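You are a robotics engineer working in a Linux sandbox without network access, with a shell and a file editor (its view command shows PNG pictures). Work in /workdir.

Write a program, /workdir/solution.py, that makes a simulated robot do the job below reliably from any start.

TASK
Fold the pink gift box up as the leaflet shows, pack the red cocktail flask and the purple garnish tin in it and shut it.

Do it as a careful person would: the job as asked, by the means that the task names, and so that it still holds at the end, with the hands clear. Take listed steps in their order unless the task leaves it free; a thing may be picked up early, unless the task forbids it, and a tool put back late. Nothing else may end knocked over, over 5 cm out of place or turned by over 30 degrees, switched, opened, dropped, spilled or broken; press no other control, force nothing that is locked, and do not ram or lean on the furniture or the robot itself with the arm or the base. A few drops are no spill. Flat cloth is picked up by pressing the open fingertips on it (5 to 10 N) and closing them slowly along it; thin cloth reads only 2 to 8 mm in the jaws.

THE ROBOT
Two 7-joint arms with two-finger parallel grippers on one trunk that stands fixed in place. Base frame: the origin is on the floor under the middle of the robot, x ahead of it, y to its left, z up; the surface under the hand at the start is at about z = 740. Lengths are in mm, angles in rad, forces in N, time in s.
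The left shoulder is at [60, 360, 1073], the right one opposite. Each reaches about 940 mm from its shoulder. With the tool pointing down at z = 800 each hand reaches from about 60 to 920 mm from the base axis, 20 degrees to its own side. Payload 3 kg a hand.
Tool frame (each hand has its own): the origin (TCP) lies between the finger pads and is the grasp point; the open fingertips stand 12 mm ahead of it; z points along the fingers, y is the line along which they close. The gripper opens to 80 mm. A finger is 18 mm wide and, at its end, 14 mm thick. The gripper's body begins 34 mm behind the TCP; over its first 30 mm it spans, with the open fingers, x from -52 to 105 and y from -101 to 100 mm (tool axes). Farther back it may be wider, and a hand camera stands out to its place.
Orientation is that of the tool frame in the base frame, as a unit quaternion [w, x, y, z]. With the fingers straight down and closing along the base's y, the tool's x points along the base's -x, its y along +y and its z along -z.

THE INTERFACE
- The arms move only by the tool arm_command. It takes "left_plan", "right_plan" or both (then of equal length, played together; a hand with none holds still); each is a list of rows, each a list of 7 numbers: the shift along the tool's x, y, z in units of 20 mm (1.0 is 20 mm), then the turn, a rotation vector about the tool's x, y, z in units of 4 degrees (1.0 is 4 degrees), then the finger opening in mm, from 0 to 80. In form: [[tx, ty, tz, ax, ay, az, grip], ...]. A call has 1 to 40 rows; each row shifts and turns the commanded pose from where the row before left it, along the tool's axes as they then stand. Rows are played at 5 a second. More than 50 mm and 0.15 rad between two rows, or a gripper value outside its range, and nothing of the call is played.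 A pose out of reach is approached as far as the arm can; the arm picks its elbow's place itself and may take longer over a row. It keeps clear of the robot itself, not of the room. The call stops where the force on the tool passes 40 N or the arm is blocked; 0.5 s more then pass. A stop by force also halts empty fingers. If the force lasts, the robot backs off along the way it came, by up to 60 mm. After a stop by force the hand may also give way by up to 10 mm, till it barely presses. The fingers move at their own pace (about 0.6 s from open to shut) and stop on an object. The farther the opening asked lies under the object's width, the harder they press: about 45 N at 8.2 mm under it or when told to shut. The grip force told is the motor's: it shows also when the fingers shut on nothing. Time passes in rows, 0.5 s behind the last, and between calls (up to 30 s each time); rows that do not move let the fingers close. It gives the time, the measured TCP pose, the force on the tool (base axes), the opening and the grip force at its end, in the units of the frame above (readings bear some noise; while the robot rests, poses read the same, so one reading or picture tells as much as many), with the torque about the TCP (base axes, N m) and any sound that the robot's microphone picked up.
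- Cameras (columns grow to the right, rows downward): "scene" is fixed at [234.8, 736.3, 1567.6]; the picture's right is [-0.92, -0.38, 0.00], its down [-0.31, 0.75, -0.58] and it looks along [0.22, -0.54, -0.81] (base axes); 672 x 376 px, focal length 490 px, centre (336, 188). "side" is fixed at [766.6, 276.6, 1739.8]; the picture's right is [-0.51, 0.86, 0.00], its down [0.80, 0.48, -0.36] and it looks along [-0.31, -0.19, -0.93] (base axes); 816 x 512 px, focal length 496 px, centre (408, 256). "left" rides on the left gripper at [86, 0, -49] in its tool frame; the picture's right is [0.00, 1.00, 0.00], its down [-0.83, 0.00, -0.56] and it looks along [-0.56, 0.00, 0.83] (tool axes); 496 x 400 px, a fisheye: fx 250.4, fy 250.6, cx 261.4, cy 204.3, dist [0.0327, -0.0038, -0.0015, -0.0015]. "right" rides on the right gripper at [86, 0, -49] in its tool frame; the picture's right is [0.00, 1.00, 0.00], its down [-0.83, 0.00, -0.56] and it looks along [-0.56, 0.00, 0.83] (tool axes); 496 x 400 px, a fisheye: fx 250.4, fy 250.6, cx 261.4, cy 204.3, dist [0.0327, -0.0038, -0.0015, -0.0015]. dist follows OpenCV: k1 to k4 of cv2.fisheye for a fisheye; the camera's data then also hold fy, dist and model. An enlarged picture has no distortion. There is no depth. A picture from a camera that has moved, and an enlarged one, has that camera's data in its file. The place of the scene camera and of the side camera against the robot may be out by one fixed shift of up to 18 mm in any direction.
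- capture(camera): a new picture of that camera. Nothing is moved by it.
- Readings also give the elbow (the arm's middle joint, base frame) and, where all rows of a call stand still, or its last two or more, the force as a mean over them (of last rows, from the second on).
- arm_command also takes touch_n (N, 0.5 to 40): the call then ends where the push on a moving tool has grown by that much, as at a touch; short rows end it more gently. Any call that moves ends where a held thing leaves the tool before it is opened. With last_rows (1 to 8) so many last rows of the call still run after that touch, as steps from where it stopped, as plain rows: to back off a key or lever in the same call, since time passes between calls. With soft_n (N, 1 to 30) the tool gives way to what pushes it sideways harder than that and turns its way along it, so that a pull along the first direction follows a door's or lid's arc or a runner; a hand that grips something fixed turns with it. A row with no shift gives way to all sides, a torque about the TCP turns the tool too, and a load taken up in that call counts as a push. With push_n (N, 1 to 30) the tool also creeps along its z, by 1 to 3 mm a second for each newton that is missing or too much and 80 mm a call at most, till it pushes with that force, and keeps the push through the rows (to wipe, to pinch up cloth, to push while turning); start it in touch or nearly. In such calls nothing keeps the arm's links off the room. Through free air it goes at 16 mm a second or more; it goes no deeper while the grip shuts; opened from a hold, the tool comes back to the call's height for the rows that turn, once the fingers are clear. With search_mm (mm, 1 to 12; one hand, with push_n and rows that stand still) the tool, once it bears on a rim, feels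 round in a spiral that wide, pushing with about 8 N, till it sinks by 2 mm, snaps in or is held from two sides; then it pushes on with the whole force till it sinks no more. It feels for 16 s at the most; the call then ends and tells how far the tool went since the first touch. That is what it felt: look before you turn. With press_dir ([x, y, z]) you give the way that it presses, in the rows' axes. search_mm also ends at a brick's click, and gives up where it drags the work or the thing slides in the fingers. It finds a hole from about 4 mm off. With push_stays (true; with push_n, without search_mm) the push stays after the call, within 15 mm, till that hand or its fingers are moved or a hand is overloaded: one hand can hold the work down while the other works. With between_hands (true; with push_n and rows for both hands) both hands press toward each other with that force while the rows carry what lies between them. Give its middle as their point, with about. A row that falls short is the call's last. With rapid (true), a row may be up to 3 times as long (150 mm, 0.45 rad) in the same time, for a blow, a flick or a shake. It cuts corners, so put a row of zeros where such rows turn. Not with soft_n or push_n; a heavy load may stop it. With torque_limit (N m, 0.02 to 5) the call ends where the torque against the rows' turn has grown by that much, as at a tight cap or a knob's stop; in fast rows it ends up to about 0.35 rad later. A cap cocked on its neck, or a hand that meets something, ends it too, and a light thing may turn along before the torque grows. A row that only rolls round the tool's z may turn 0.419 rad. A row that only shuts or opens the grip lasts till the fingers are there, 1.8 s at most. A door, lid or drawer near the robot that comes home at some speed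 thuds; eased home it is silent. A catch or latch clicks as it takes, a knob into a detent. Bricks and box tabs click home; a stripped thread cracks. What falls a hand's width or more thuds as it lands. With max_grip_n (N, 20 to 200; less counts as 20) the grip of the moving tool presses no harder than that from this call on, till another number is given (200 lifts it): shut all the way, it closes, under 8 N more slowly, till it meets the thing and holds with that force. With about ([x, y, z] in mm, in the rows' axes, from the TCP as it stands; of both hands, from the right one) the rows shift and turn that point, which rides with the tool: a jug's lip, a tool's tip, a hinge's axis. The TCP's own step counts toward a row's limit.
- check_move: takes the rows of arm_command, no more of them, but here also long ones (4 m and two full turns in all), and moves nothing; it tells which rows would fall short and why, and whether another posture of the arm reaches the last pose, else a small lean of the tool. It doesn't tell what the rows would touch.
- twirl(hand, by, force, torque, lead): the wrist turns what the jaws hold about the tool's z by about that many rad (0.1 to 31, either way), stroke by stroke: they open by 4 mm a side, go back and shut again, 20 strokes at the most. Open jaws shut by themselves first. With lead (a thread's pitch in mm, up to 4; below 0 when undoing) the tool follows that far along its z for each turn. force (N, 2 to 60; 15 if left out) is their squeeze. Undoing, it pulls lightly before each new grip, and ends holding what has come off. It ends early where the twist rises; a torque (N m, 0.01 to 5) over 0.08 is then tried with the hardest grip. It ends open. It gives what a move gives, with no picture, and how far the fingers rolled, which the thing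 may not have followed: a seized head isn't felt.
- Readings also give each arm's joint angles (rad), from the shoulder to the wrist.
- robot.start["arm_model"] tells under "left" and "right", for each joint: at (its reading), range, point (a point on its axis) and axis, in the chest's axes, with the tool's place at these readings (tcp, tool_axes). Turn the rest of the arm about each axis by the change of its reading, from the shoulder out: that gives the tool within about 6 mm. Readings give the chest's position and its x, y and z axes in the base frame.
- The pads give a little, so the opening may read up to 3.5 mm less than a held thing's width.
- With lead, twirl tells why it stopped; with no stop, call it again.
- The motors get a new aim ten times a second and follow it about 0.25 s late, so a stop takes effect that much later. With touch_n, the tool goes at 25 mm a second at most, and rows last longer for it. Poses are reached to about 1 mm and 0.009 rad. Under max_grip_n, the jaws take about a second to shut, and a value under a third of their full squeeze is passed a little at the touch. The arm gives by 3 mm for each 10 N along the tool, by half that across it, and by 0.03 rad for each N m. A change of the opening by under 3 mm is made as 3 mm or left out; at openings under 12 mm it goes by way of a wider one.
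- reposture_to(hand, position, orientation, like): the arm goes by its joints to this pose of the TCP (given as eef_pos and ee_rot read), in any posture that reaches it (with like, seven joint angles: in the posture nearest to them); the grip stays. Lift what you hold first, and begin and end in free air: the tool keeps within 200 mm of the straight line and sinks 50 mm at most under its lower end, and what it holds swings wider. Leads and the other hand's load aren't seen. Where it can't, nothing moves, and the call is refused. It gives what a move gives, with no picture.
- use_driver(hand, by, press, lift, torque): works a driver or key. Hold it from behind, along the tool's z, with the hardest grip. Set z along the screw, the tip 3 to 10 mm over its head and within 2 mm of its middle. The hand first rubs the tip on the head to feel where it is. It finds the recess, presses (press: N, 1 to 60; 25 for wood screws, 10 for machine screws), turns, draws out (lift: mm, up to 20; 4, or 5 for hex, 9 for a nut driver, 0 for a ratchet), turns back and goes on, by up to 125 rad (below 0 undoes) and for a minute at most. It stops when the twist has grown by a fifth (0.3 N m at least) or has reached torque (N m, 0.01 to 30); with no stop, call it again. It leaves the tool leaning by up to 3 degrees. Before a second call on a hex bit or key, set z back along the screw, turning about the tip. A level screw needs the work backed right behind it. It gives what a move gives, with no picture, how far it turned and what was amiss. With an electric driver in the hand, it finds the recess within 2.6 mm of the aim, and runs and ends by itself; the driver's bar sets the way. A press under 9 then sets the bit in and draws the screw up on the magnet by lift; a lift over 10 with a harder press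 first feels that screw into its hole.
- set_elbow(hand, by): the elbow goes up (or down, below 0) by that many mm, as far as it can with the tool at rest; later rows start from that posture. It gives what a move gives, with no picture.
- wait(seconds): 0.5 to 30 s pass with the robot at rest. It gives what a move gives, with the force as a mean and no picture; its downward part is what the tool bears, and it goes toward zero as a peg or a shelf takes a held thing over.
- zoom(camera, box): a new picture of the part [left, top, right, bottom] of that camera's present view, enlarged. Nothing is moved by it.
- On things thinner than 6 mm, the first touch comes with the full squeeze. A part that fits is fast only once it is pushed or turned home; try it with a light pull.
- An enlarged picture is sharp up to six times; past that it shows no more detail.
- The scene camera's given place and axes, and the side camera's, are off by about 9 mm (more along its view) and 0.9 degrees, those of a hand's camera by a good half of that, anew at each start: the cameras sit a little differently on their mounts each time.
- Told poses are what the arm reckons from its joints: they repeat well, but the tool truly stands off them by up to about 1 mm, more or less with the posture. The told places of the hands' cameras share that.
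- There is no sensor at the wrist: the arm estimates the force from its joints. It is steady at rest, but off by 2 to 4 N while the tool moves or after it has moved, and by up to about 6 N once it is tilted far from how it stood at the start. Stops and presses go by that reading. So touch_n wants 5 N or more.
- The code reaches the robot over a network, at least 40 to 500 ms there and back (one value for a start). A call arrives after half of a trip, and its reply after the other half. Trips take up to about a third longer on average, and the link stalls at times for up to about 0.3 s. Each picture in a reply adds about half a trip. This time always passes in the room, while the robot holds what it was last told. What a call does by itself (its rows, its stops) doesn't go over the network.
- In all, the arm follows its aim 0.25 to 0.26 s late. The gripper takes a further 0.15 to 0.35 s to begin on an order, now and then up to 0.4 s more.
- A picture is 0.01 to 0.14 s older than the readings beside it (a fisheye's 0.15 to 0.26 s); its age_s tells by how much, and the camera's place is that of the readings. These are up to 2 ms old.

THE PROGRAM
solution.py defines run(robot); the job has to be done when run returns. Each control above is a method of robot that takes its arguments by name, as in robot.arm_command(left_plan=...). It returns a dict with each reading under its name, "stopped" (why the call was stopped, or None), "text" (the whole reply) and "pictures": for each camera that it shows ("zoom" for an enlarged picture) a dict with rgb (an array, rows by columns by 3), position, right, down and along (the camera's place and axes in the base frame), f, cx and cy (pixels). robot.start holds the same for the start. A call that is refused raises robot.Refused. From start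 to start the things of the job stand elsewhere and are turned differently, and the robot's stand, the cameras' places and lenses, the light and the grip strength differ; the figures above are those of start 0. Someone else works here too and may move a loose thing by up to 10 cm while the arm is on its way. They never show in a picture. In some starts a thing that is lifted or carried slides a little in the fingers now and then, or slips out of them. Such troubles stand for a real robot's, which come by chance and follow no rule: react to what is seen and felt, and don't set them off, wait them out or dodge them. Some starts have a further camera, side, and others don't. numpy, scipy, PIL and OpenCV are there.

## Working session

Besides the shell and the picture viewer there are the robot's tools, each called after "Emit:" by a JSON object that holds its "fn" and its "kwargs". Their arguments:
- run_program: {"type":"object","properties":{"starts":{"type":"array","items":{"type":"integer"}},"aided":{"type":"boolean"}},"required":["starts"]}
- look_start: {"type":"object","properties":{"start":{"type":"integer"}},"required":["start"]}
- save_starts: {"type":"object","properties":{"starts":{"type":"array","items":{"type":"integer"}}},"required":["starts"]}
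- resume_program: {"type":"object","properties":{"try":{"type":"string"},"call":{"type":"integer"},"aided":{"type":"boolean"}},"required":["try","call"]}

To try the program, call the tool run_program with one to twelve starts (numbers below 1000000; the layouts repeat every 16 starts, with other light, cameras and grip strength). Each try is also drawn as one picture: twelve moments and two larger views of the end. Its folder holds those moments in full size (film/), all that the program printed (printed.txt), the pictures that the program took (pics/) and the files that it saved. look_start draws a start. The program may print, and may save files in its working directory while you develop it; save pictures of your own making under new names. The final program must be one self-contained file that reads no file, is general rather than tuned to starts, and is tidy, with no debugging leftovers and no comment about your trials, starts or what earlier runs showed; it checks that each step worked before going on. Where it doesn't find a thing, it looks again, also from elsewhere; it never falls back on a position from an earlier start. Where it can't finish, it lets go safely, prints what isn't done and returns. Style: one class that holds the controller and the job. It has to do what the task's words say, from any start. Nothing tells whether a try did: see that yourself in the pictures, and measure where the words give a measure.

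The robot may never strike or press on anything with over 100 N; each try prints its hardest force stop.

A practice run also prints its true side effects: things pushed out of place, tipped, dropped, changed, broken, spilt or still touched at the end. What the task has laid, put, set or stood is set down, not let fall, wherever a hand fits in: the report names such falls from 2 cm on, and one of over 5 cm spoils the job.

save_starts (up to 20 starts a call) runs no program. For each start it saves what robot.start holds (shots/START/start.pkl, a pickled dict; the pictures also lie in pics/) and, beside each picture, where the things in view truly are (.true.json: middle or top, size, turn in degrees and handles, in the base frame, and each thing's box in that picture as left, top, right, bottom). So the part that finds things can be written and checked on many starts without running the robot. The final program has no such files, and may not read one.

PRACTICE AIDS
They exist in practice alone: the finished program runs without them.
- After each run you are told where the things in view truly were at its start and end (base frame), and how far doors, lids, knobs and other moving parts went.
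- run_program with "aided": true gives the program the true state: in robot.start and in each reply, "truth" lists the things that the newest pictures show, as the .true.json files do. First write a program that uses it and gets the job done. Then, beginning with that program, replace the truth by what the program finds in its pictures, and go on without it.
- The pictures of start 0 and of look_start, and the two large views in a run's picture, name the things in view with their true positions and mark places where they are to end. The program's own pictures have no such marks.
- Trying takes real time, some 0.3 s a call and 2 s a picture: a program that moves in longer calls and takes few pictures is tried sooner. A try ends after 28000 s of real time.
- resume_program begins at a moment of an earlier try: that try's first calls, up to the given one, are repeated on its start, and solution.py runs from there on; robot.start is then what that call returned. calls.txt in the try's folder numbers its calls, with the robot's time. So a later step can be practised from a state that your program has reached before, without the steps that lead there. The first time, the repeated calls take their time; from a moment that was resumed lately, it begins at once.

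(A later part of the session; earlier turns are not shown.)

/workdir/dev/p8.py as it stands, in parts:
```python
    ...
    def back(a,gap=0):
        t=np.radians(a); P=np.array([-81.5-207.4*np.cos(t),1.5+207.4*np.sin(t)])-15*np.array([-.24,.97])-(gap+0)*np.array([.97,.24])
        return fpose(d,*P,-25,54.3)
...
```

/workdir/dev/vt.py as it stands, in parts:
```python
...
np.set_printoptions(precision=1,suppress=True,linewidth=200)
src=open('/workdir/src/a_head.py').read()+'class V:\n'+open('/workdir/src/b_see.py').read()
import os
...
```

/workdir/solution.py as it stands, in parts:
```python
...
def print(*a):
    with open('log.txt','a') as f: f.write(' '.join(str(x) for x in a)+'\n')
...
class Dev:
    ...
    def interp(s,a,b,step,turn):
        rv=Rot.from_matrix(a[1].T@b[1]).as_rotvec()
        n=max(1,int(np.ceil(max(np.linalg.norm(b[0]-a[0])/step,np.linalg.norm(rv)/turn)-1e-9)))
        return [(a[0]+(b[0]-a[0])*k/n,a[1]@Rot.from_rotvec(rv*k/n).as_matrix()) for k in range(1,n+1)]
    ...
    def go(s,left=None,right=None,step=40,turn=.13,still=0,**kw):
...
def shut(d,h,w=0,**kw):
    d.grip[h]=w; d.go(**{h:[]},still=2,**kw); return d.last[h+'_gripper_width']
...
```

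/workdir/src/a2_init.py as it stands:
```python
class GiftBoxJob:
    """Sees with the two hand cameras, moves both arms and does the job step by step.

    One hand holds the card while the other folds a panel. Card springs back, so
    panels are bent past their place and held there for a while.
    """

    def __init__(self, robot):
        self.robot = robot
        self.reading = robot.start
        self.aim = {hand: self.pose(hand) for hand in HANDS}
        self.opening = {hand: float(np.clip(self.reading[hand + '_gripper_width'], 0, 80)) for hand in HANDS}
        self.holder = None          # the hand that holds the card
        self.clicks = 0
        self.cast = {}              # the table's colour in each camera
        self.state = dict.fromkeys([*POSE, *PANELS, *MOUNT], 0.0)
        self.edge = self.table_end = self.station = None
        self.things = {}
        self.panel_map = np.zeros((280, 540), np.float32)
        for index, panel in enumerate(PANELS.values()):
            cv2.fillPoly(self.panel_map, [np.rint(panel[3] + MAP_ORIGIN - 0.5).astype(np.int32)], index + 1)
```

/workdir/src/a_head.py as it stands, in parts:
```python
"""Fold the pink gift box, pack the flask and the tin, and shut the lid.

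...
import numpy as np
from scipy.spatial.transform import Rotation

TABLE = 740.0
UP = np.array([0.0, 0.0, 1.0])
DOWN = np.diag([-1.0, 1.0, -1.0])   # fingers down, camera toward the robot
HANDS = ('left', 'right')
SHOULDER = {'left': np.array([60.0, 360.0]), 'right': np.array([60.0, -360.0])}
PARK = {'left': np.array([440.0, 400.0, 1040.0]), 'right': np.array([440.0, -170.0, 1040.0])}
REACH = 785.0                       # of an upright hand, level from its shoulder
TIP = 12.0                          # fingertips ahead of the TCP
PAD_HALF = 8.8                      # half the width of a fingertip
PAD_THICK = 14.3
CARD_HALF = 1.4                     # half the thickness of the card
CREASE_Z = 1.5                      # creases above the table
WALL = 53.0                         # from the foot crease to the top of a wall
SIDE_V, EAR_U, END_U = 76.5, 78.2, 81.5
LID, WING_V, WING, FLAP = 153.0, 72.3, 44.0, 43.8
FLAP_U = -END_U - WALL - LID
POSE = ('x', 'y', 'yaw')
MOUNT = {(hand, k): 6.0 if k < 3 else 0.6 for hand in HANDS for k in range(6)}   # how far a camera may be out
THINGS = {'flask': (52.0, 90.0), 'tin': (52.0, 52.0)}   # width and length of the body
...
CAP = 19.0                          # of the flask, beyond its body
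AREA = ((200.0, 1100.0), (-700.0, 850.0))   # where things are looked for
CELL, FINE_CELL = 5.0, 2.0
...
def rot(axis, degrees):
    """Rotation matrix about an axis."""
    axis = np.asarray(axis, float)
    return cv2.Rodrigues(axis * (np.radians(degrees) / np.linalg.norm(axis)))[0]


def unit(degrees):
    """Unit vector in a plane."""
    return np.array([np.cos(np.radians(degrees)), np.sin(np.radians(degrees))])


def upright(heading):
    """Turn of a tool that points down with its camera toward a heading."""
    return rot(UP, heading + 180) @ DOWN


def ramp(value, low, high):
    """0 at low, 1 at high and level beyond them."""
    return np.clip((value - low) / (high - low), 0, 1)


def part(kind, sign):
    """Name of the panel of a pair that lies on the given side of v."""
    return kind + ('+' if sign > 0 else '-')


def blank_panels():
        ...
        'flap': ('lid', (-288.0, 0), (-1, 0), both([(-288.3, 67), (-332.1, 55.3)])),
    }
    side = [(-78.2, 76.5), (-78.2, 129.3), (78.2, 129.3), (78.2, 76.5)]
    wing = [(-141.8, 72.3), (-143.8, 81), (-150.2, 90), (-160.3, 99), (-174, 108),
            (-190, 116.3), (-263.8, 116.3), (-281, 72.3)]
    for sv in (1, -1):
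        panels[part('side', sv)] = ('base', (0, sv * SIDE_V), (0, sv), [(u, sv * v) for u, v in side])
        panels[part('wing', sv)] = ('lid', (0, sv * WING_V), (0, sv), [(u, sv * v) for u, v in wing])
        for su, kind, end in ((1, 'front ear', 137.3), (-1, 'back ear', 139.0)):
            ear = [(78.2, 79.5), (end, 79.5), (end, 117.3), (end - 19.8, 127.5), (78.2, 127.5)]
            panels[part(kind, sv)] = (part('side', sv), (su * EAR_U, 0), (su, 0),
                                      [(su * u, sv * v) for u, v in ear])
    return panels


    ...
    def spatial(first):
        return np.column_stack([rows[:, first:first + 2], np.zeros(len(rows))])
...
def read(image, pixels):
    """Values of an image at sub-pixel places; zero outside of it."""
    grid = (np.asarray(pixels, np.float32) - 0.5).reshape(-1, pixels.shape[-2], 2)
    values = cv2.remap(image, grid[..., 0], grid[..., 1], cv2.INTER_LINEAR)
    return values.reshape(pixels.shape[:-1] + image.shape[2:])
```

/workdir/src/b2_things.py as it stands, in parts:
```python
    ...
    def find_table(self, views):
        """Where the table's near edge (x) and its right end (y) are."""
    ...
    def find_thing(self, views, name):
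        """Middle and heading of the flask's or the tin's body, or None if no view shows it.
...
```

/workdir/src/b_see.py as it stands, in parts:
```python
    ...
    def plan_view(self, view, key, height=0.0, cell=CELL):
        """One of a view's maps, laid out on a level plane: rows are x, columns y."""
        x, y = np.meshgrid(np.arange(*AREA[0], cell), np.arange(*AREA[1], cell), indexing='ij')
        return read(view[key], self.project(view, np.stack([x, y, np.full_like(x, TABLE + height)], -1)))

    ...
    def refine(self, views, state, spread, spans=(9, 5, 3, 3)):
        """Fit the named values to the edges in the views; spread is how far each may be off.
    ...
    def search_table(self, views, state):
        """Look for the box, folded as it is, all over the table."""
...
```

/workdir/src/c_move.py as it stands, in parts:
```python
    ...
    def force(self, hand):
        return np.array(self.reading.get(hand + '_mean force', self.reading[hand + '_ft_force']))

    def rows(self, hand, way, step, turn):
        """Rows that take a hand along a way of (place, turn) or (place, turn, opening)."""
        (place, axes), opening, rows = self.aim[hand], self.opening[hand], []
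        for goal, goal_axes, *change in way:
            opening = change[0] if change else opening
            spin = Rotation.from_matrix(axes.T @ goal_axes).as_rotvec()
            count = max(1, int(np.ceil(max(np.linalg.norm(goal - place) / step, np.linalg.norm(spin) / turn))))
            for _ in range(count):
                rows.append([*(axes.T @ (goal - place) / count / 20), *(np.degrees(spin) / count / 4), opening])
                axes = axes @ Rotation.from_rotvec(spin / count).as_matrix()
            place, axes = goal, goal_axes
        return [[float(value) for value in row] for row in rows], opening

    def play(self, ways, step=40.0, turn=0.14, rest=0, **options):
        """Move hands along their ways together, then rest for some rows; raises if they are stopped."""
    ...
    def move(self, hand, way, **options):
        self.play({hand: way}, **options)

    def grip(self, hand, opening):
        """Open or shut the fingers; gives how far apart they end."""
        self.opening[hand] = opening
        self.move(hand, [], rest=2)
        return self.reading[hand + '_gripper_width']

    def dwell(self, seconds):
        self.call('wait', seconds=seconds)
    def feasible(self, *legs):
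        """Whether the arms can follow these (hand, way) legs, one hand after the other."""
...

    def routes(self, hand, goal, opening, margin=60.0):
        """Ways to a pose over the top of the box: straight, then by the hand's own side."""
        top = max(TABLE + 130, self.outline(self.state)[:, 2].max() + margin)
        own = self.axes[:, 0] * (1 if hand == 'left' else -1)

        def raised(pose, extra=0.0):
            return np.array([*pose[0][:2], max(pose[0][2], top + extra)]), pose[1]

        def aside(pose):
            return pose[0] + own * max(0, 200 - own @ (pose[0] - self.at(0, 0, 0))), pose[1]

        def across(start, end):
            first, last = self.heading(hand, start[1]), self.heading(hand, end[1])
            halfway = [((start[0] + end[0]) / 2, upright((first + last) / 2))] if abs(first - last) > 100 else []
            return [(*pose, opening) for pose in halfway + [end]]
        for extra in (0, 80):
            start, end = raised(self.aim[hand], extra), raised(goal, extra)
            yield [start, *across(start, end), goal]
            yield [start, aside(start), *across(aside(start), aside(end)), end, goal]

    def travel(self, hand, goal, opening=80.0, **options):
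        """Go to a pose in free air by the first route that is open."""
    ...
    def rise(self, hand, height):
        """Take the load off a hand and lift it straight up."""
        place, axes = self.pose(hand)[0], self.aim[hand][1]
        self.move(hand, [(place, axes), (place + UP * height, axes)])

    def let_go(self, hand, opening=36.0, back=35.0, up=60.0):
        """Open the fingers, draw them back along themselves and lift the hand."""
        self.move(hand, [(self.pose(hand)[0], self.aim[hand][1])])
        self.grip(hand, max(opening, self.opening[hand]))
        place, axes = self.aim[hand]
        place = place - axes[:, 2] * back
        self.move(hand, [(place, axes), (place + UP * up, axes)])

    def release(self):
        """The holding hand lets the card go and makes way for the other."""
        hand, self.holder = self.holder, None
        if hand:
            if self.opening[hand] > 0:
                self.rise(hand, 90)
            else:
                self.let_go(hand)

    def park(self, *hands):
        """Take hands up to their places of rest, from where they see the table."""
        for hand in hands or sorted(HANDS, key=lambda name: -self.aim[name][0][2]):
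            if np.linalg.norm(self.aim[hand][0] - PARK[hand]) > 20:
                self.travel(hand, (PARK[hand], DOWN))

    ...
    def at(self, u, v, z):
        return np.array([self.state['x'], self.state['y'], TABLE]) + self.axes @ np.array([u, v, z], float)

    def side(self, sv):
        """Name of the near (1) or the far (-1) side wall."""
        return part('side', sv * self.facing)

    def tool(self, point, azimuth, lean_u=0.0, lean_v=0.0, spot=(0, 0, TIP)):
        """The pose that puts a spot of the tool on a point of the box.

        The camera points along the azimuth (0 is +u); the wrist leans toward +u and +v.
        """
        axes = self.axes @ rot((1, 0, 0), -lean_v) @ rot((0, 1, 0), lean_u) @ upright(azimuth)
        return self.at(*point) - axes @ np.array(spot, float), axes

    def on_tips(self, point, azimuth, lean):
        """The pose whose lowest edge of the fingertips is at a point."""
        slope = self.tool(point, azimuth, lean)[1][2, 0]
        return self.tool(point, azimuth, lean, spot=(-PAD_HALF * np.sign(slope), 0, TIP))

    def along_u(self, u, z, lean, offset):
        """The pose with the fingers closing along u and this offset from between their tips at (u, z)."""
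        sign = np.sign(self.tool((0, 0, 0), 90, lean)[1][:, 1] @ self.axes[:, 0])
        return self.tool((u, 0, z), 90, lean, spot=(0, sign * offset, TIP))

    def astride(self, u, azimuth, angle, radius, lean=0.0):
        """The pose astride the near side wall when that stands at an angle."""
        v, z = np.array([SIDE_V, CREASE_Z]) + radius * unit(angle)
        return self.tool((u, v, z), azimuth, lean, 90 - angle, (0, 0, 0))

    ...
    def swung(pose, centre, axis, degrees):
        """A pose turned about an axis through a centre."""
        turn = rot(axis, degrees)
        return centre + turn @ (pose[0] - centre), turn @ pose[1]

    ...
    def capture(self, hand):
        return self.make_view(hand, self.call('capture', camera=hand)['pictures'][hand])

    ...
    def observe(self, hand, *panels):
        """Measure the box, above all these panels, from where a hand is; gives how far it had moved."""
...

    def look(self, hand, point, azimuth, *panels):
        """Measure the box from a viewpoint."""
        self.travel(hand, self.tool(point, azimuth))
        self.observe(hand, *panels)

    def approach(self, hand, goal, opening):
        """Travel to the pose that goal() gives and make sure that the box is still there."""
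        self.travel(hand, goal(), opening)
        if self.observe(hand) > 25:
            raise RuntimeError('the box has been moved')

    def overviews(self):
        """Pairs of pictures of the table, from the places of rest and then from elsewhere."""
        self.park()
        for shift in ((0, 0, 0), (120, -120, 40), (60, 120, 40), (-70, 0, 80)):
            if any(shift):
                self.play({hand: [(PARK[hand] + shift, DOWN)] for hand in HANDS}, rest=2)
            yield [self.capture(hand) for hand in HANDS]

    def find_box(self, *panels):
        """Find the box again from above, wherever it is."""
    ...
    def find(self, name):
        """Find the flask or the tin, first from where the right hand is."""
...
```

```bash
cd /workdir; python3 - <<'EOF'
c=open('src/c_move.py').read()
c=c.replace("spot=(-PAD_HALF * np.sign(slope), 0, TIP))","spot=(-PAD_HALF * np.sign(round(slope, 2)), 0, TIP))")
c=c.replace("def routes(self, hand, goal, opening, margin=60.0):","def routes(self, hand, goal, opening, lowest=130.0, margin=60.0):").replace("top = max(TABLE + 130,","top = max(TABLE + lowest,")
c=c.replace('''    def rows(self, hand''','''    def width(self, hand):
        return self.reading[hand + '_gripper_width']

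    def tip_height(self, hand):
        """How far the lowest edge of a hand's fingertips is above the table."""
        place, axes = self.pose(hand)
        reach = np.abs(axes[2, :2]) @ [PAD_HALF, (self.width(hand) + PAD_THICK) / 2]
        return place[2] + TIP * axes[2, 2] - reach - TABLE

    def rows(self, hand''').replace("""        return self.reading[hand + '_gripper_width']

    def dwell""","""        return self.width(hand)

    def dwell""")
old=c[c.index("    def look(self"):c.index("    def approach")]
c=c.replace(old,'''    def look(self, hand, *panels, end=False):
        """Take a hand to its own end of the box, clear of the other hand, and measure the box."""
        if hand == 'left':
            viewpoint = self.tool((210, 20, 140), 0)
        elif self.state['back'] > 8:
            viewpoint = self.tool((-200, 70, 260), 90)
        else:
            viewpoint = self.tool((-390, 40, 140), 135) if end else self.tool((-200, 20, 140), 180)
        if np.linalg.norm(viewpoint[0] - self.aim[hand][0]) > 15:
            self.travel(hand, viewpoint)
        self.observe(hand, *panels)

''').replace("def approach(self, hand, goal, opening):","def approach(self, hand, goal, opening, *panels):").replace('''        """Travel to the pose that goal() gives and make sure that the box is still there."""
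        self.travel(hand, goal(), opening)
        if self.observe(hand) > 25:''','''        """Travel to a pose over the box and make sure that the box is still there."""
        self.travel(hand, goal, opening)
        if self.observe(hand, *panels) > 25:''')
c=c.replace('"""The holding hand lets the card go and makes way for the other."""','"""The holding hand lets the card go."""')
open('src/c_move.py','w').write(c)
a=open('src/a_head.py').read()
a=a.replace("HANDS = ('left', 'right')\n","HANDS = ('left', 'right')\nOTHER = {'left': 'right', 'right': 'left'}\n").replace("from scipy.spatial.transform","from scipy.spatial.distance import cdist\nfrom scipy.spatial.transform")
open('src/a_head.py','w').write(a)
EOF
cat > src/d_hold.py <<'EOF'
    # ------------------------------------------------------------ holding and moving the box

    def press(self, hand, spot, azimuth, lean, opening, level=2.8):
        """Press the fingertips on the card with about 25 N and leave them there."""
        def above(height):
            return self.on_tips((*spot, level + height), azimuth, lean)
        self.approach(hand, above(70), opening)
        self.move(hand, [above(5.2)], rest=1)
        unloaded = self.force(hand)[2]
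        self.move(hand, [above(-0.3)], step=1.4)
        self.holder = hand
        place, axes = self.aim[hand]
        homeward = np.array([*(SHOULDER[hand] - place[:2]), 0])
        downward = 0.28 * homeward / np.linalg.norm(homeward) - UP   # a loaded arm slides outward
        depth = 6.0
        for _ in range(3):
            self.move(hand, [(place + downward * depth, axes)], step=1.2, rest=1)
            missing = 25 - (self.force(hand)[2] - unloaded)
            if missing < 3:
                return
            depth += min(8, missing / 2)
        if missing > 12:
            raise RuntimeError('the fingers press on nothing')

    def pinch_side(self, hand, u, azimuth, radius=47.0, lean=0.0):
        """Take the near side wall between the fingers; gives the angle at which the tool stands."""
        def goal(back):
            angle = self.state[self.side(1)]
            tilt = max(angle, 56.0)     # any flatter, and the hand would meet the table
            axes = self.astride(u, azimuth, tilt, radius, lean)[1]
            return self.astride(u, azimuth, (2 * angle + tilt) / 3, radius, lean)[0] - axes[:, 2] * back, axes
        self.approach(hand, goal(60), 34, self.side(1))
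        self.move(hand, [goal(35), goal(0)], rest=1)
        self.holder = hand
        if not 1.2 < self.grip(hand, 0) < 5:
            raise RuntimeError('the fingers missed the side wall')
        return max(self.state[self.side(1)], 56.0)

    def swing_side(self, hand, u, azimuth, first, last, radius=47.0, lean=0.0):
        """Turn the near side wall, held in the fingers, about its crease."""
        angles = np.linspace(first, last, int(abs(last - first) / 6) + 2)[1:]
        self.move(hand, [self.astride(u, azimuth, a, radius, lean) for a in angles], rest=1)
        self.state[self.side(1)] = last

    def clamp(self, hand):
        """One hand holds the near side wall upright and down; the other is ready at its end."""
        if self.holder == hand:
            return
        self.release()
        self.look(OTHER[hand], self.side(1))
        u, azimuth, lean = (50, 0, 20) if hand == 'left' else (-50, 180, -20)
        tilt = self.pinch_side(hand, u, azimuth, 42, lean)
        self.swing_side(hand, u, azimuth, tilt, 90, 42, lean)
        self.swing_side(hand, u, azimuth, 90, 90, 38, lean)
        self.observe(OTHER[hand])

    def carry(self, hand, centre, goal, degrees, step=15.0):
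        """Turn the held box about a point of it while that point goes to a goal."""
        start, way = self.aim[hand], []
        for share in np.linspace(0, 1, 9 + int(abs(degrees) / 8))[1:]:
            place, axes = self.swung(start, centre, UP, degrees * share)
            way.append((place + (goal - centre) * share, axes))
        if not self.feasible((hand, way)):
            raise RuntimeError('the box cannot be taken there')
        x, y, _ = goal + rot(UP, degrees) @ (self.at(0, 0, 0) - centre)
        self.move(hand, way, step=step, turn=0.07, rest=1)
        self.state.update(x=x, y=y, yaw=(self.state['yaw'] + degrees) % 360)

    def square_up(self, shift=0.0):
        """Slide the box by its near side wall to the place where both arms can work on it."""
        goal = np.array([*self.station, TABLE]) + [0, shift, 0]
        for _ in range(3):
            askew = 180 - 90 * self.facing - self.state['yaw'] % 360
            if np.all(np.abs(goal - self.at(0, 0, 0)) < [14, 20, 1]) and abs(askew) < 4:
                return
            self.release()
            self.park('right')
            self.pinch_side('left', 0, 0)
            self.carry('left', self.at(0, 0, 0), goal, 180 - 90 * self.facing - self.state['yaw'] % 360)
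            self.release()
            self.look('left', self.side(1))
        raise RuntimeError('the box does not come to its place')

    def turn_round(self):
        """Lift the blank by a side wall and turn it so that its lid lies to the right."""
        self.square_up()
        self.release()
        self.park('right')
        tilt = self.pinch_side('left', 60, 0)
        self.swing_side('left', 60, 0, tilt, tilt - 5)
        middle = self.at(60, 0, 0)
        clear = np.array([self.edge + 40, middle[1], TABLE + 35])    # of what stands farther back
        down = np.array([self.edge + 88, self.station[1] - 60, TABLE])
        stops = [middle, middle + UP * 35, clear, clear, down + UP * 35, down + UP]
        askew = 270 - self.state['yaw']
        for start, goal, degrees in zip(stops, stops[1:], (0, askew, 180, 0, 0)):
            self.carry('left', start, goal, degrees)
        self.release()
        self.look('left', self.side(1), self.side(-1))

    # ------------------------------------------------------------ folding

    def fold(self, hand, name, crease, out, along, azimuth, length, opening, top, seconds, spread=None):
        """Fold a panel of the held card up to the top angle and keep it there for some seconds.

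        The crease is given by a point, the way out from it and the way along it.
        With spread, the fingers open wide and move that far along the panel.
        """
        crease, out, along = (self.axes @ [*vector, 0.0] for vector in (crease, out, along))
        level = self.tool((0, 0, 0), azimuth)[1]
        half = (opening + PAD_THICK) / 2
        corner = np.array([-PAD_HALF * np.sign(level[:, 0] @ out), half * np.sign(level[:, 1] @ along), TIP])

        def finger(which, distance, height, roll=0.0, lead=0.0):
            """Pose with a fingertip that far out; roll lifts finger 1, and lead puts it ahead."""
            axes = rot(np.cross(out, along), lead) @ rot(np.cross(along, UP), roll) @ level
            tip = self.at(0, 0, height) + crease + out * distance + along * half * which
            return tip - axes @ (corner * [1, which, 1]), axes

        def bent(angle):
            share = 0.0 if spread is None else ramp(angle, 55, 95)
            wider = (80 - opening) * share
            if angle >= 90:
                distance, height = (length - 10) * unit(angle) + CARD_HALF * unit(angle - 90) + [0, CREASE_Z]
            else:
                distance = length * unit(angle)[0] + CARD_HALF
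                height = np.interp(angle, (49, 90), (0.62 * length, length - 10 + CREASE_Z))
            place, axes = finger(-1, distance, height)
            return place + along * ((spread or 0) * share + wider / 2), axes, opening + wider

        angle = self.state[name]
        if angle < 20:
            self.prise(hand, finger, length, opening)
        else:
            distance, height = length * unit(angle)
            self.travel(hand, finger(-1, max(distance, 0) + 8, min(0.57 * length, height - 10)), opening)
        first = max(56, min(angle, top))
        self.move(hand, [bent(a) for a in np.linspace(first, top, int((top - first) / 6) + 2)], step=10, rest=1)
        self.dwell(seconds)
        place, axes, _ = bent(min(top, 90))
        place = place + out * (8 + length * max(0, unit(0.52 * top)[0]))
        self.move(hand, [bent(a) for a in np.arange(top, 95, -15)] + [(place, axes), (place + UP * 60, axes)], step=14)
        self.state[name] = 0.56 * top

    def prise(self, hand, finger, length, opening):
        """Lift the edge of a flat panel by friction with one finger and slip the other under it."""
        bite, lift, lead = 5.5 + self.tries, 7.0, 3.0
        outside = length + 5
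        self.travel(hand, finger(1, outside, 6, -1, lead), opening)
        self.move(hand, [finger(1, outside, z, -1, lead) for z in (6, -2.5)], step=1.3)
        floor = self.tip_height(hand)
        if floor < -1.3:        # the panel juts out over the table's edge
            x, y, _ = self.aim[hand][0]
            floor = -1.0 if max(self.edge - x, self.table_end - y) > 28 else 0.5 + 0.4 * self.tries
        self.move(hand, [finger(1, r, floor + 0.3, -1, lead) for r in np.linspace(outside, length - bite, 12)])
        roll = np.degrees(np.arcsin((lift - 1) / (opening + PAD_THICK)))
        inner = np.sqrt(length ** 2 - lift ** 2) - bite
        way = [finger(1, length - bite, floor + lift / 2, (roll - 1) / 2, lead),
               finger(1, inner, floor + lift, roll, lead), finger(1, inner, floor + lift, roll),
               finger(-1, inner, floor + 1.5, roll, -lead)]
        for angle in range(17, 50, 8):
            cos, sin = unit(angle)
            fade = (49 - angle) / 40
            way.append(finger(-1, (length - bite) * cos, min(0.62 * length, length * sin - lift + 1),
                              roll * fade, -lead * fade))
        self.move(hand, way)

    def first_holds(self):
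        """Ways to hold the flat blank that leave its near side to the other hand, the best first."""
        for hold_u, hold_v, lean, work_u in ((-45, -25, -35, 30), (-30, -52, -35, 20), (-60, -25, -45, 20)):
            for holder, sign in (('right', 1), ('left', -1)):
                hold = (hold_u * sign, hold_v), 90 - 90 * sign, lean * sign
                over, down = (self.on_tips((*hold[0], z), *hold[1:]) for z in (120, -5))
                work = [self.tool((work_u * sign, v, z), 90) for v, z in ((150, 130), (143, 0), (115, 28), (88, 38))]
                if self.feasible((holder, next(self.routes(holder, over, 80)) + [down]), (OTHER[holder], work)):
                    yield holder, hold, work_u * sign, sign

    def raise_near_side(self):
        self.release()
        self.park()
        choice = next(self.first_holds(), None)
        if not choice:
            raise RuntimeError('the blank is out of reach')
        holder, hold, u, sign = choice
        self.press(holder, *hold, 80)
        self.look(OTHER[holder])
        self.fold(OTHER[holder], self.side(1), (u, SIDE_V), (0, 1), (sign, 0), 90, WALL, 60, 84, 4)
        self.look(OTHER[holder], self.side(1))

    def raise_far_side(self):
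        self.release()
        self.square_up()
        self.look('left')
        self.press('right', (-25, 50), 0, -12, 16)
        self.observe('left')
        self.fold('left', self.side(-1), (30, -SIDE_V), (0, -1), (1, 0), 90, WALL, 40, 85, 2)
        self.look('left', self.side(-1))

    def set_sides(self):
        """Bend both side walls far inward, so that they stay nearly upright."""
        self.release()
        self.square_up()
        self.look('left')
        tilt = self.pinch_side('right', -40, 180)
        self.swing_side('right', -40, 180, tilt, 127)
        self.dwell(8)
        self.swing_side('right', -40, 180, 127, 90)
        self.swing_side('right', -40, 180, 90, 90, 45)
        self.observe('left', self.side(-1))
        self.fold('left', self.side(-1), (30, -SIDE_V), (0, -1), (1, 0), 90, WALL, 0, 135, 8)
        self.look('left', self.side(-1))
        self.release()
        self.look('right', self.side(1))

    def fold_ear(self, name, su, sv):
        """Sweep an ear round into the box with the closed fingers."""
        hand = 'left' if su > 0 else 'right'
        if self.holder != OTHER[hand]:
            self.square_up()
            self.clamp(OTHER[hand])
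        height = 23 if sv > 0 else 15
        cos, sin = unit(self.state[self.side(sv)])
        crease = np.array([EAR_U * su, sv * (SIDE_V + height * cos / sin), height])

        def behind(angle, gap=0.0):
            ahead, outward = (np.array([*(unit(a) * [su, -sv]), 0]) for a in (angle, angle - 90))
            rest = (90 - angle) * (sv < 0)
            azimuth = 90 - su * (90 + rest)
            x, y, _ = np.abs(self.tool(crease, azimuth)[1].T @ self.axes @ outward)
            offset = CARD_HALF + gap + PAD_HALF * x + 19 * y
            return self.tool(crease + 40 * ahead + offset * outward, azimuth, 0, sv * max(0, rest) / 15)
        self.travel(hand, behind(0, 10 + (WALL + 1 - height) * max(0, cos)), 0)
        self.move(hand, [behind(a) for a in np.linspace(0, 142, 19)], turn=0.145, rest=1)
        self.dwell(7)
        self.move(hand, [behind(a) for a in np.linspace(142, 90, 5)] + [behind(90, 20)])
        self.state[name] = 82.0
        self.look(hand, name)

    def raise_front(self):
        """Tip the box, slip a finger under the front strip and stand the front wall up."""
        self.clamp('right')
        held = self.aim['right']
        tipped = [self.swung((held[0] + UP * 4, held[1]), self.at(-79, 0, 0), self.axes[:, 1], -angle)
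                  for angle in np.linspace(0, 14, 5)]
        self.travel('left', self.along_u(225, 20, 42, 40))
        self.move('right', tipped, rest=1)
        self.move('left', [self.along_u(160, 20, 42, 40)], step=15, rest=1)
        self.move('right', tipped[::-1] + [held], rest=1)
        arc = (25, 80, 42), (37, 78, 40), (50, 76, 34), (62, 74, 26), (75, 72, 16), (88, 72, 8), (94, 72, 6)
        self.move('left', [self.along_u(*(radius * unit(angle) + [END_U, CREASE_Z]), lean, 40)
                           for angle, radius, lean in arc], rest=1)
        self.dwell(5)
        self.move('left', [self.along_u(*pose, 40) for pose in ((100, 76, 6), (150, 85, 10), (190, 130, 20))])
        self.state['front'] = 50.0
        self.look('left', 'front')

    def roll_front(self):
        """Roll the inner wall over the front ears and squeeze it against the front wall."""
        def rolled(rim, inner, radius, lean, gap=None):
            """The outer finger lies on the inner wall; given a gap, the other one closes in behind the front."""
            hinge = np.array([END_U, WALL + CREASE_Z]) + 6.8 * unit(90 + rim)
            normal, closing = unit(rim + inner), unit(-lean)
            point = hinge + radius * unit(90 + rim + inner) + CARD_HALF * normal
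            point += PAD_THICK * closing * (normal @ closing > 0.1)
            opening = 55.0 if gap is None else float(([83 + gap, 55] - point) @ closing)
            return *self.along_u(*point, lean, -opening / 2), opening

        def squeeze(pose):
            """The wall gives way between the fingers, which the robot takes for a loss of grip."""
            for _ in range(4):
                try:
                    return self.move('left', [pose], step=6, rest=3)
                except RuntimeError as stop:
                    if 'left the tool' not in str(stop):
                        raise
        self.clamp('right')
        behind = [self.along_u(u, z, 20, -27.5 - PAD_THICK) for u, z in ((178, 60), (150, 66), (120, 74), (95, 75))]
        self.travel('left', behind[0], 55)
        self.move('left', behind[1:] + [rolled(0, 0, 14, 20)], step=12)
        self.move('left', [rolled(*fold, 20) for fold in ((15, 8, 14), (30, 10, 15), (45, 10, 19))], step=3, rest=1)
        self.move('left', [rolled(*fold, 20) for fold in ((58, 12, 28), (72, 12, 26), (85, 15, 32))], step=5, rest=1)
        for fold in ((92, 23, 38, 16, 3), (92, 38, 41, 12, 1), (92, 53, 42, 7, 0),
                     (92, 63, 42, 3, 0), (92, 71, 42, 0, 0), (90, 81, 42, 0, 0)):
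            squeeze(rolled(*fold))
        squeeze((*self.along_u(78.1, 14.5, 0, 0), 0))
        self.grip('left', 40)
        self.rise('left', 100)
        self.release()
        walls = ['front', 'rim', 'inner'] + [part(kind, sv) for kind in ('side', 'front ear') for sv in (1, -1)]
        self.state.update(dict.fromkeys(walls, 90.0))
        self.look('right')
        self.look('left', 'front', 'rim', 'inner')

    def lock_tabs(self):
        """Press on the rolled wall until its tabs click into their slots."""
        self.look('right')
        self.press('left', (76.5, (0, 42, -42)[self.tries % 3]), 90, 0, 0, 57)
        self.rise('left', 60)
        self.holder = None
        self.look('left', 'front')

    def crease_wing(self, sv):
        """Bend a wing of the lid so far that it stays upright."""
        name = part('wing', sv)
        self.release()
        self.square_up()
        self.look('right', end=True)
        self.press('left', (-178, -50 * sv), 180, 35, 0)
        self.observe('right')
        self.fold('right', name, (-222, sv * WING_V), (0, sv), (-1, 0), 90, WING, 24, 158, 7 + 5 * self.tries, 30)
        self.look('right', name, end=True)

    def crease_flap(self):
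        self.release()
        self.look('right', end=True)
        self.press('left', (-178, 0), 180, 35, 60)
        self.observe('right')
        self.fold('right', 'flap', (FLAP_U, 0), (-1, 0), (0, 1), 180, FLAP, 50, 90, 3)
        self.look('right', 'flap', end=True)

    def lift_lid(self):
        """Lift the lid and the back wall off the table by the near wing."""
        self.square_up()
        self.clamp('left')
        pinch = self.tool((-222, WING_V, 34), 0, -25, spot=(0, 0, 0))
        lifted = [self.swung(pinch, self.at(-END_U, 0, CREASE_Z), self.axes[:, 1], a) for a in np.linspace(0, 55, 10)]
        self.travel('right', (pinch[0] + UP * 35, pinch[1]), 30)
        self.move('right', [pinch], rest=1)
        if not 1.2 < self.grip('right', 0) < 5:
            raise RuntimeError('the fingers missed the wing')
        self.move('right', lifted, rest=1)
        self.dwell(2)
        self.move('right', lifted[:3:-1])
        self.state['back'] = 18.0
        self.let_go('right', 30, 45, 30)
        self.look('right', 'back')

    def raise_back(self):
        """Push the back wall upright by the far end of the lid."""
        def behind(angle, drop, gap=0.0):
            corner = np.array([-END_U, CREASE_Z]) + (WALL + LID + CARD_HALF) * unit(180 - angle)
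            u, z = corner - drop * unit(120) - gap * unit(30)
            return self.tool((u, 0, z), 0, -30, spot=(PAD_HALF, 0, TIP))
        self.clamp('left')
        start = self.state['back']
        place, axes = behind(start, 22, 10)
        self.travel('right', (place - self.axes[:, 0] * 25, axes), 30, lowest=200)
        arc = [(start, 22)] + [(a, 18 if a < 50 else 15) for a in (40, 55, 70, 85, 93) if a > start]
        self.move('right', [behind(*pose) for pose in arc], step=12, rest=1)
        self.dwell(6)
        self.move('right', [behind(a, 15) for a in (80, 65, 50, 38)], step=20, rest=1)
        place, axes = self.aim['right']
        self.move('right', [(place - self.axes[:, 0] * 30 + UP * 80, axes)])
        self.state['back'] = 40.0
        self.look('right', 'back')

    # ------------------------------------------------------------ shutting

    def on_lid(self, slope, rear=None, lean=25.0):
        """Pose with one finger on the lid at this slope and, if given, the other one at u = rear."""
        closing, normal = unit(lean), unit(90 + slope)
        hinge = np.array([-81.0, WALL + CREASE_Z]) + CARD_HALF * normal
        if rear is None:
            point = hinge + 138 * unit(slope) - (80 + PAD_THICK) * closing
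        else:
            point = rear, hinge[1] + max(-(rear - hinge[0] + span * closing[0]) * normal[0] / normal[1]
                                         - span * closing[1] for span in (80, 80 + PAD_THICK))
        return self.along_u(*point, -lean, -40)

    def lower_lid(self):
        """Bring the lid over and down, wings inside, until its flap is just above the front wall."""
        def behind(back):
            slope = 180 - back - self.state['lid']
            hinge = np.array([-END_U, CREASE_Z]) + WALL * unit(180 - back)
            if slope > 100:
                point = hinge + (LID + CARD_HALF) * unit(slope) - 15 * unit(104)
            else:
                point = hinge + 138 * unit(slope) + CARD_HALF * unit(90 + slope)
            return self.along_u(*point, -25, 40 + PAD_THICK)
        self.square_up()
        self.clamp('left')
        start, slope = self.state['back'] - 8, 90 - self.state['lid']
        place, axes = behind(start)
        self.travel('right', (place - self.axes[:, 0] * 15, axes), lowest=280)
        self.move('right', [behind(a) for a in np.linspace(start, 78, 5)] + [behind(90)], step=15)
        self.move('right', [self.on_lid(a) for a in (80, 68) if a < slope], step=10, rest=1)
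        place, axes = self.pose('left')[0], self.aim['left'][1]
        self.move('left', [(place, axes)])
        self.grip('left', 30)
        self.holder = None
        self.move('left', [(place - axes[:, 2] * 35, axes), (*self.tool((220, 20, 130), 0, 25), 80)])
        self.move('right', [self.on_lid(a, -89) for a in (55, 50, 45, 38, 30, 24) if a < slope], step=8, rest=1)
        self.move('right', [self.on_lid(20, rear, 27.5) for rear in (-89, -82.9)], step=4, rest=1)
        self.state.update(back=90.0, lid=69.0)

    def shut_lid(self):
        """Lower the lid while one finger steers its flap in behind the front wall."""
        def tip_at(u, z):
            return self.tool((u, 0, z), 0, 25, spot=(-PAD_HALF, 0, TIP))

        def on_flap(angle, radius, gap=0.0):
            crease = np.array([-END_U, WALL + CREASE_Z]) + LID * unit(20)
            return tip_at(*(crease + radius * unit(20 - angle) + (CARD_HALF + gap) * unit(110 - angle)))
        self.lower_lid()
        self.observe('left', 'flap')
        self.aim['left'] = self.pose('left')
        self.move('left', [(*on_flap(35, 34, 25), 0), on_flap(40, 34, 4)], step=15)
        self.move('left', [on_flap(*pose) for pose in ((60, 36), (75, 35), (88, 34), (100, 33))], step=5, rest=1)
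        for slope, u, z in ((16, 69, 72), (12, 70, 68), (9, 71, 66)):
            self.play({'right': [self.on_lid(slope, -82.9, slope + 7.5)], 'left': [tip_at(u, z)]},
                      step=4, turn=0.03, rest=1)
        self.move('left', [self.tool((100, 0, 80), 0, 25), self.tool((160, 0, 120), 0, 25)], step=12)
        self.move('right', [self.on_lid(a, -82.9, a + 7.5) for a in (5, 2, 0.5)], step=3, turn=0.02, rest=1)
        self.dwell(8)
        place, axes = self.aim['right']
        self.move('right', [(place + self.axes @ shift, axes) for shift in ((-5, 0, 10), (-20, 0, 100))], step=8)
        self.state.update(back=89.0, lid=91.0, flap=88.0)
        self.look('right', 'back', 'lid')

EOF
cat > src/e_job.py <<'EOF'
    # ------------------------------------------------------------ the flask and the tin

    @staticmethod
    def footprint(name, middle, heading):
        """Points that cover the flask or the tin as seen from above."""
        width, length = THINGS[name]
        grid = np.stack(np.meshgrid(np.linspace(-0.5, 0.5, 11) * length, np.linspace(-0.5, 0.5, 7) * width), -1)
        points = grid.reshape(-1, 2)
        if name == 'flask':
            points = np.vstack([points, [length / 2 + CAP / 2, 0], [length / 2 + CAP, 0]])
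        else:
            points = points * np.minimum(1, width / 2 / (np.linalg.norm(points, axis=1, keepdims=True) + 1e-9))
        return middle + points @ rot(UP, heading)[:2, :2].T

    def room(self, name, points):
        """How far points are from the other thing and from the raised parts of the box."""
        outline = self.outline(self.state)
        taken = [outline[outline[:, 2] > TABLE + 8, :2]]
        taken += [self.footprint(other, *found) for other, found in self.things.items() if other != name]
        return cdist(points, np.vstack(taken)).min(initial=np.inf)

    def finger_room(self, name, middle, heading, opening):
        """Room round the fingertips when they stand beside a thing."""
        tips = [middle + sign * (opening + PAD_THICK) / 2 * unit(heading + 90) for sign in (1, -1)]
        return self.room(name, np.array(tips)) - PAD_HALF

    def inside(self, name, middle, heading):
        """Whether a thing that lies there is within the walls of the box."""
        local = (self.footprint(name, middle, heading) - self.at(0, 0, 0)[:2]) @ self.axes[:2, :2]
        return bool(np.all(np.abs(local) < 80))

    def in_the_way(self, name, middle, heading):
        """Whether a thing that lies there is where the box is to be slid or folded."""
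        points = self.footprint(name, middle, heading)
        if np.any(np.all(np.abs(points - self.station) < [145, 357], axis=1)):
            return True
        start = np.array([self.state[key] for key in POSE])
        for pose in np.linspace(start, [*self.station, 180 - 90 * self.facing], 10)[1:]:
            if cdist(points, self.outline({**self.state, **dict(zip(POSE, pose))})[:, :2]).min() < 6:
                return True
        return False

    def grasp(self, name, leans, height):
        """A pose in which the right hand reaches a thing with its fingertips at this height, or None."""
        middle, heading = self.things[name]
        away = (middle - SHOULDER['right']) / np.linalg.norm(middle - SHOULDER['right'])
        headings = (heading, heading + 180) if name == 'flask' else range(0, 360, 15)
        for lean in leans:
            liked = away if lean else unit(200)
            free = [h for h in headings if self.finger_room(name, middle, h, 72) > 2 and (not lean or unit(h) @ away > 0.5)]
            for camera in sorted(free, key=lambda h: -unit(h) @ liked)[:4]:
                axes = rot(UP, camera) @ rot((0, 1, 0), -lean) @ upright(0)
                slant = unit(lean)[1]
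                tip = np.array([*(middle + 6 * slant * unit(camera)), TABLE + height + PAD_HALF * slant])
                place = tip - axes[:, 2] * TIP
                beyond = place + [*(5 * away), 0]
                if self.feasible(('right', next(self.routes('right', (beyond, axes), 76)))):
                    return place, axes
        return None

    def pick(self, name, leans, height):
        """Take a thing up off the table, looking again on the way down; gives the pose it was taken in."""
        for _ in range(4):
            pose = self.grasp(name, leans, height)
            if pose is None:
                raise RuntimeError(f'the {name} is out of reach')
            self.travel('right', (pose[0] + UP * 100, pose[1]), 76)
            if self.find(name) > 12:
                continue
            place, axes = self.grasp(name, leans, height) or pose
            if Rotation.from_matrix(axes.T @ pose[1]).magnitude() > 0.6:
                continue
            self.move('right', [(place + UP * 100, axes), (place + UP * 30, axes)], step=25, rest=1)
            self.move('right', [(place, axes)], step=5, touch_n=12)
            if abs(self.grip('right', 40) - THINGS[name][0]) > 5:
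                self.let_go('right', 76)
                raise RuntimeError(f'the fingers missed the {name}')
            self.move('right', [(place + UP * 15, axes)], step=8)
            return place, axes
        raise RuntimeError(f'the {name} does not stay in one place')

    def put(self, pose, opening):
        """Lower the held thing until it stands, and let it go."""
        place, axes = pose
        self.move('right', [(np.array([*place[:2], self.aim['right'][0][2]]), axes)])
        try:
            self.move('right', [(place + UP * 4, axes)], step=5, touch_n=10)
        except RuntimeError:
            if self.aim['right'][0][2] > place[2] + 12:
                raise
        else:
            self.move('right', [(place - UP * 0.5, axes)], step=1.5, rest=1)
        self.grip('right', opening)
        self.rise('right', 70)

    def bring(self, name, source, deliver):
        """Deliver the held thing; if that fails with the thing still in hand, put it back."""
        try:
            deliver()
        except RuntimeError:
            if self.opening['right'] < THINGS[name][0] and self.width('right') > 44:
                self.travel('right', (source[0] + UP * 15, source[1]), 40, lowest=55, margin=45)
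                self.put(source, 76)
            raise

    def free_spot(self, name):
        """The nearest place on the bare table where a thing is out of the way and in easy reach."""
        middle, heading = self.things[name]
        self.park('right')
        bare = np.maximum(self.plan_view(self.capture('right'), 'wood') > 0.5, self.plan_view(self.capture('left'), 'wood') > 0.5)
        bare = cv2.erode(bare.astype(np.uint8), np.ones((7, 7), np.uint8))
        own = self.footprint(name, middle, heading)
        spots = [np.array([x, y]) for x in np.arange(self.edge, 900, 15) for y in np.arange(self.table_end, 200, 15)]
        for spot in sorted(spots, key=lambda p: np.linalg.norm(p - middle)):
            points = own + spot - middle
            if np.linalg.norm(spot - SHOULDER['right']) > REACH - 35 or np.any(points < np.array([self.edge, self.table_end]) + 25):
                continue
            rows, columns = ((points - [AREA[0][0], AREA[1][0]]) / CELL).round().astype(int).T
            vacant = (bare[rows, columns] > 0) | (cdist(points, own).min(1) < 35)
            if vacant.all() and self.room(name, points) > 45 and not self.in_the_way(name, spot, heading):
                return spot
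        raise RuntimeError(f'there is no room for the {name}')

    def set_aside(self, name):
        """Move a thing over the table to a better place."""
        spot = self.free_spot(name)
        place, axes = source = self.pick(name, (0, 15, 25, 35, 45), 3)
        goal = place + [*(spot - self.things[name][0]), 0]

        def deliver():
            self.travel('right', (goal + UP * 15, axes), 40, lowest=55, margin=45)
            self.put((goal, axes), 76)
        self.bring(name, source, deliver)
        self.rise('right', 30)
        self.find(name)

    def slot(self, name, sign):
        """Where a thing goes in the box, and the hand's azimuth; sign tells which end the cap is at."""
        if name == 'flask':
            return (20, -sign * CAP / 2), 90
        grid = [(u, v) for u in range(-40, 41, 10) for v in range(-40, 41, 10)]
        for spot in sorted(grid, key=lambda p: np.hypot(p[0] + 40, p[1])):
            middle = self.at(*spot, 0)[:2]
            flask = self.footprint('flask', *self.things['flask'])
            for azimuth in (0, 90):
                across = unit(azimuth + 90) * (59 + PAD_THICK) / 2
                tips = np.array([spot + across, spot - across])
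                clear = cdist([self.at(*tip, 0)[:2] for tip in tips], flask).min() > 12
                if clear and np.abs(tips).max() < 62 and cdist([middle], flask).min() > 29:
                    return spot, azimuth
        raise RuntimeError('there is no room for the tin in the box')

    def pack(self, name):
        """Lay a thing in the open box."""
        self.release()
        self.look('left')
        if self.tries:
            self.find(name)
        if self.inside(name, *self.things[name]):
            return
        if not self.grasp(name, (0,), 8.7):
            self.set_aside(name)
        source = self.pick(name, (0,), 8.7)     # held high, so that the hand stays above the walls
        spot, azimuth = self.slot(name, np.sign(unit(self.things[name][1]) @ source[1][:2, 0]))

        def deliver():
            self.travel('right', self.tool((*spot, 85), azimuth), 40, lowest=55, margin=45)
            if self.observe('left') > 25:
                raise RuntimeError('the box has been moved')
            self.put(self.tool((*spot, 11.5), azimuth), 59)
        self.bring(name, source, deliver)
        self.move('right', [(*self.tool((*spot, 130), azimuth), 80)], rest=2)
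        self.find(name)

    # ------------------------------------------------------------ the job

    def survey(self):
        """Find the blank and the table, and learn from the blank how the cameras sit on the hands."""
        self.state.update(dict.fromkeys(MOUNT, 0.0))
        loose = {'x': 20.0, 'y': 20.0, 'yaw': 5.0, **MOUNT}
        for wide in self.overviews():
            rough = self.search_table(wide, self.state)
            if self.refine(wide, rough, loose, (20, 14, 9, 5, 3))[3] > 0.7:
                break
        else:
            raise RuntimeError('the blank is not to be seen')
        self.state = rough
        over = {}
        for hand, u in zip(HANDS, sorted((60 * self.facing, -230 * self.facing), reverse=True)):
            out = self.at(u, 0, 0)[:2] - [30, 0] - SHOULDER[hand]
            over[hand] = np.array([*(SHOULDER[hand] + out * min(1, 730 / np.linalg.norm(out))), TABLE])
        views = []
        for heading, height in ((180, 230), (255, 150), (180, 100), (105, 150)):
            self.play({hand: [(over[hand] + UP * height, upright(heading), 80.0)] for hand in HANDS}, rest=2)
            views += [self.capture(hand) for hand in HANDS]
        state = self.refine(views, rough, loose, (20, 14, 9, 5, 3, 3))[0]
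        if any(self.refine([view], state, {'x': 0.1}, (3,))[3] < 0.75 for view in views):
            raise RuntimeError('the pictures of the blank do not agree')
        self.state = state
        self.edge, self.table_end = self.find_table(wide + views[:4])
        self.things = {name: found for name in THINGS if (found := self.find_thing(wide + views[:4], name))}

    def choose_station(self):
        """Choose where to fold the box: by the table's edge, in reach and, if it can be, clear of the things."""
        x = self.edge + 98
        farthest = min(np.sqrt(REACH ** 2 - (x + 45) ** 2) - 285, np.sqrt(REACH ** 2 - (x - 50) ** 2) - 390)
        places = [np.array([x, y]) for y in np.arange(min(180, farthest), farthest + 1, 10)]
        for self.station in places + places[:1]:
            if not self.hindering():
                break

    def hindering(self):
        return [name for name in THINGS if self.in_the_way(name, *self.things[name])]

    def make_room(self):
        self.release()
        for name in self.hindering():
            self.set_aside(name)

    def stand_clear(self):
        """Take both hands off the work, the holding one last."""
        for hand in sorted(HANDS, key=lambda name: name == self.holder):
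            try:
                if hand == self.holder:
                    self.release()
                elif self.aim[hand][0][2] < TABLE + 120 or self.opening[hand] == 0:
                    self.let_go(hand, back=20)
            except RuntimeError as trouble:
                print(f'The {hand} hand does not come free: {trouble}')
        self.park()

    def step(self, what, action, done=None, panels=()):
        """Do something until the pictures show that it is done; after trouble, start from a fresh look."""
        for self.tries in range(4):
            try:
                if done is None or not done():
                    action()
                if done is None or done():
                    return
                print(f'{what}: not done yet')
            except RuntimeError as trouble:
                print(f'{what}: {trouble}')
                self.stand_clear()
                if self.station is not None:
                    self.find_box(self.side(1), *panels)
        raise RuntimeError(f'could not {what}')

    def fold_step(self, what, action, least, *panels):
        """A step that is done once these panels stand at that angle or more."""
        self.step(what, action, lambda: all(self.state[name] >= least for name in panels), panels)

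    def prepare(self):
        self.step('survey the table', self.survey)
        for name in set(THINGS) - set(self.things):
            self.find(name)
        self.choose_station()
        self.step('make room', self.make_room, lambda: not self.hindering())

    def fold_sides(self):
        self.fold_step('raise the near side', self.raise_near_side, 32, self.side(1))
        self.fold_step('raise the far side', self.raise_far_side, 32, self.side(-1))
        self.fold_step('set the sides upright', self.set_sides, 66, self.side(1), self.side(-1))
        self.step('turn the blank round', self.turn_round, lambda: self.facing > 0)

    def fold_ears(self):
        for su, kind in ((-1, 'back ear'), (1, 'front ear')):
            for sv in (-1, 1):
                name = part(kind, sv)
                self.fold_step(f'fold in a {kind}', lambda: self.fold_ear(name, su, sv), 66, name)

    def fold_front(self):
        self.fold_step('raise the front wall', self.raise_front, 30, 'front')
        self.clicks = 0
        self.fold_step('roll the inner wall', self.roll_front, 70, 'front', 'rim', 'inner')
        self.step('lock the tabs', self.lock_tabs)
        self.step('lock the tabs', self.lock_tabs, lambda: self.clicks >= 2 or self.tries > 2)

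    def fold_back(self):
        for sv in (-1, 1):
            self.fold_step('crease a wing', lambda: self.crease_wing(sv), 80, part('wing', sv))
        self.fold_step('crease the flap', self.crease_flap, 35, 'flap')
        self.fold_step('lift the lid', self.lift_lid, 10, 'back')
        self.fold_step('raise the back wall', self.raise_back, 32, 'back')

    def pack_things(self):
        for name in THINGS:
            self.step(f'pack the {name}', lambda: self.pack(name), lambda: self.inside(name, *self.things[name]))

    def shut_box(self):
        self.step('shut the lid', self.shut_lid, lambda: self.state['back'] + self.state['lid'] > 173,
                  ('back', 'lid', 'flap'))

    def run(self):
        stages = [('finding the things', self.prepare), ('the sides', self.fold_sides),
                  ('the ears', self.fold_ears), ('the front wall', self.fold_front),
                  ('the back wall and the lid', self.fold_back), ('packing', self.pack_things),
                  ('shutting the box', self.shut_box)]
        try:
            while stages:
                stages[0][1]()
                stages.pop(0)
            print('The box is folded, packed and shut.')
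        except RuntimeError as trouble:
            print(f'Stopped: {trouble}. Not done: {", ".join(what for what, _ in stages)}.')
        try:
            self.stand_clear()
        except RuntimeError as trouble:
            print(f'The hands stay where they are: {trouble}')


def run(robot):
    GiftBoxJob(robot).run()
EOF
sed -i "s/        self.clicks = 0\r\?$/        self.clicks = self.tries = 0/" src/a2_init.py
cat > src/build.sh <<'EOF'
#!/bin/bash
# build.sh [dev files...]
cd /workdir; cat src/a_head.py src/a2_init.py src/b_see.py src/b2_things.py src/c_move.py src/d_hold.py src/e_job.py "$@" > solution.py
python3 -m pyflakes solution.py 2>/dev/null; python3 -c "compile(open('solution.py').read(),'s','exec')" && wc -l solution.py
EOF
chmod +x src/build.sh; src/build.sh; python3 -m pyflakes --version; python3 --version; cat runs/036_start10/calls.txt | sed -n '1,5p;150,160p'; cat runs/040_start10/printed.txt | head -20
```

```text
1427 solution.py
Python 3.13.15
1 0.1 s capture
2 1.6 s arm_command
3 5.2 s arm_command
4 6.6 s arm_command
5 8.6 s arm_command
150 311.4 s capture
151 313.4 s arm_command
152 313.5 s capture
153 313.7 s check_move
154 317.7 s arm_command
155 319.1 s arm_command
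156 321.1 s arm_command
157 322.9 s arm_command
158 323.0 s capture
159 323.2 s check_move
160 326.2 s arm_command
python3.13: No module named pyflakes
```

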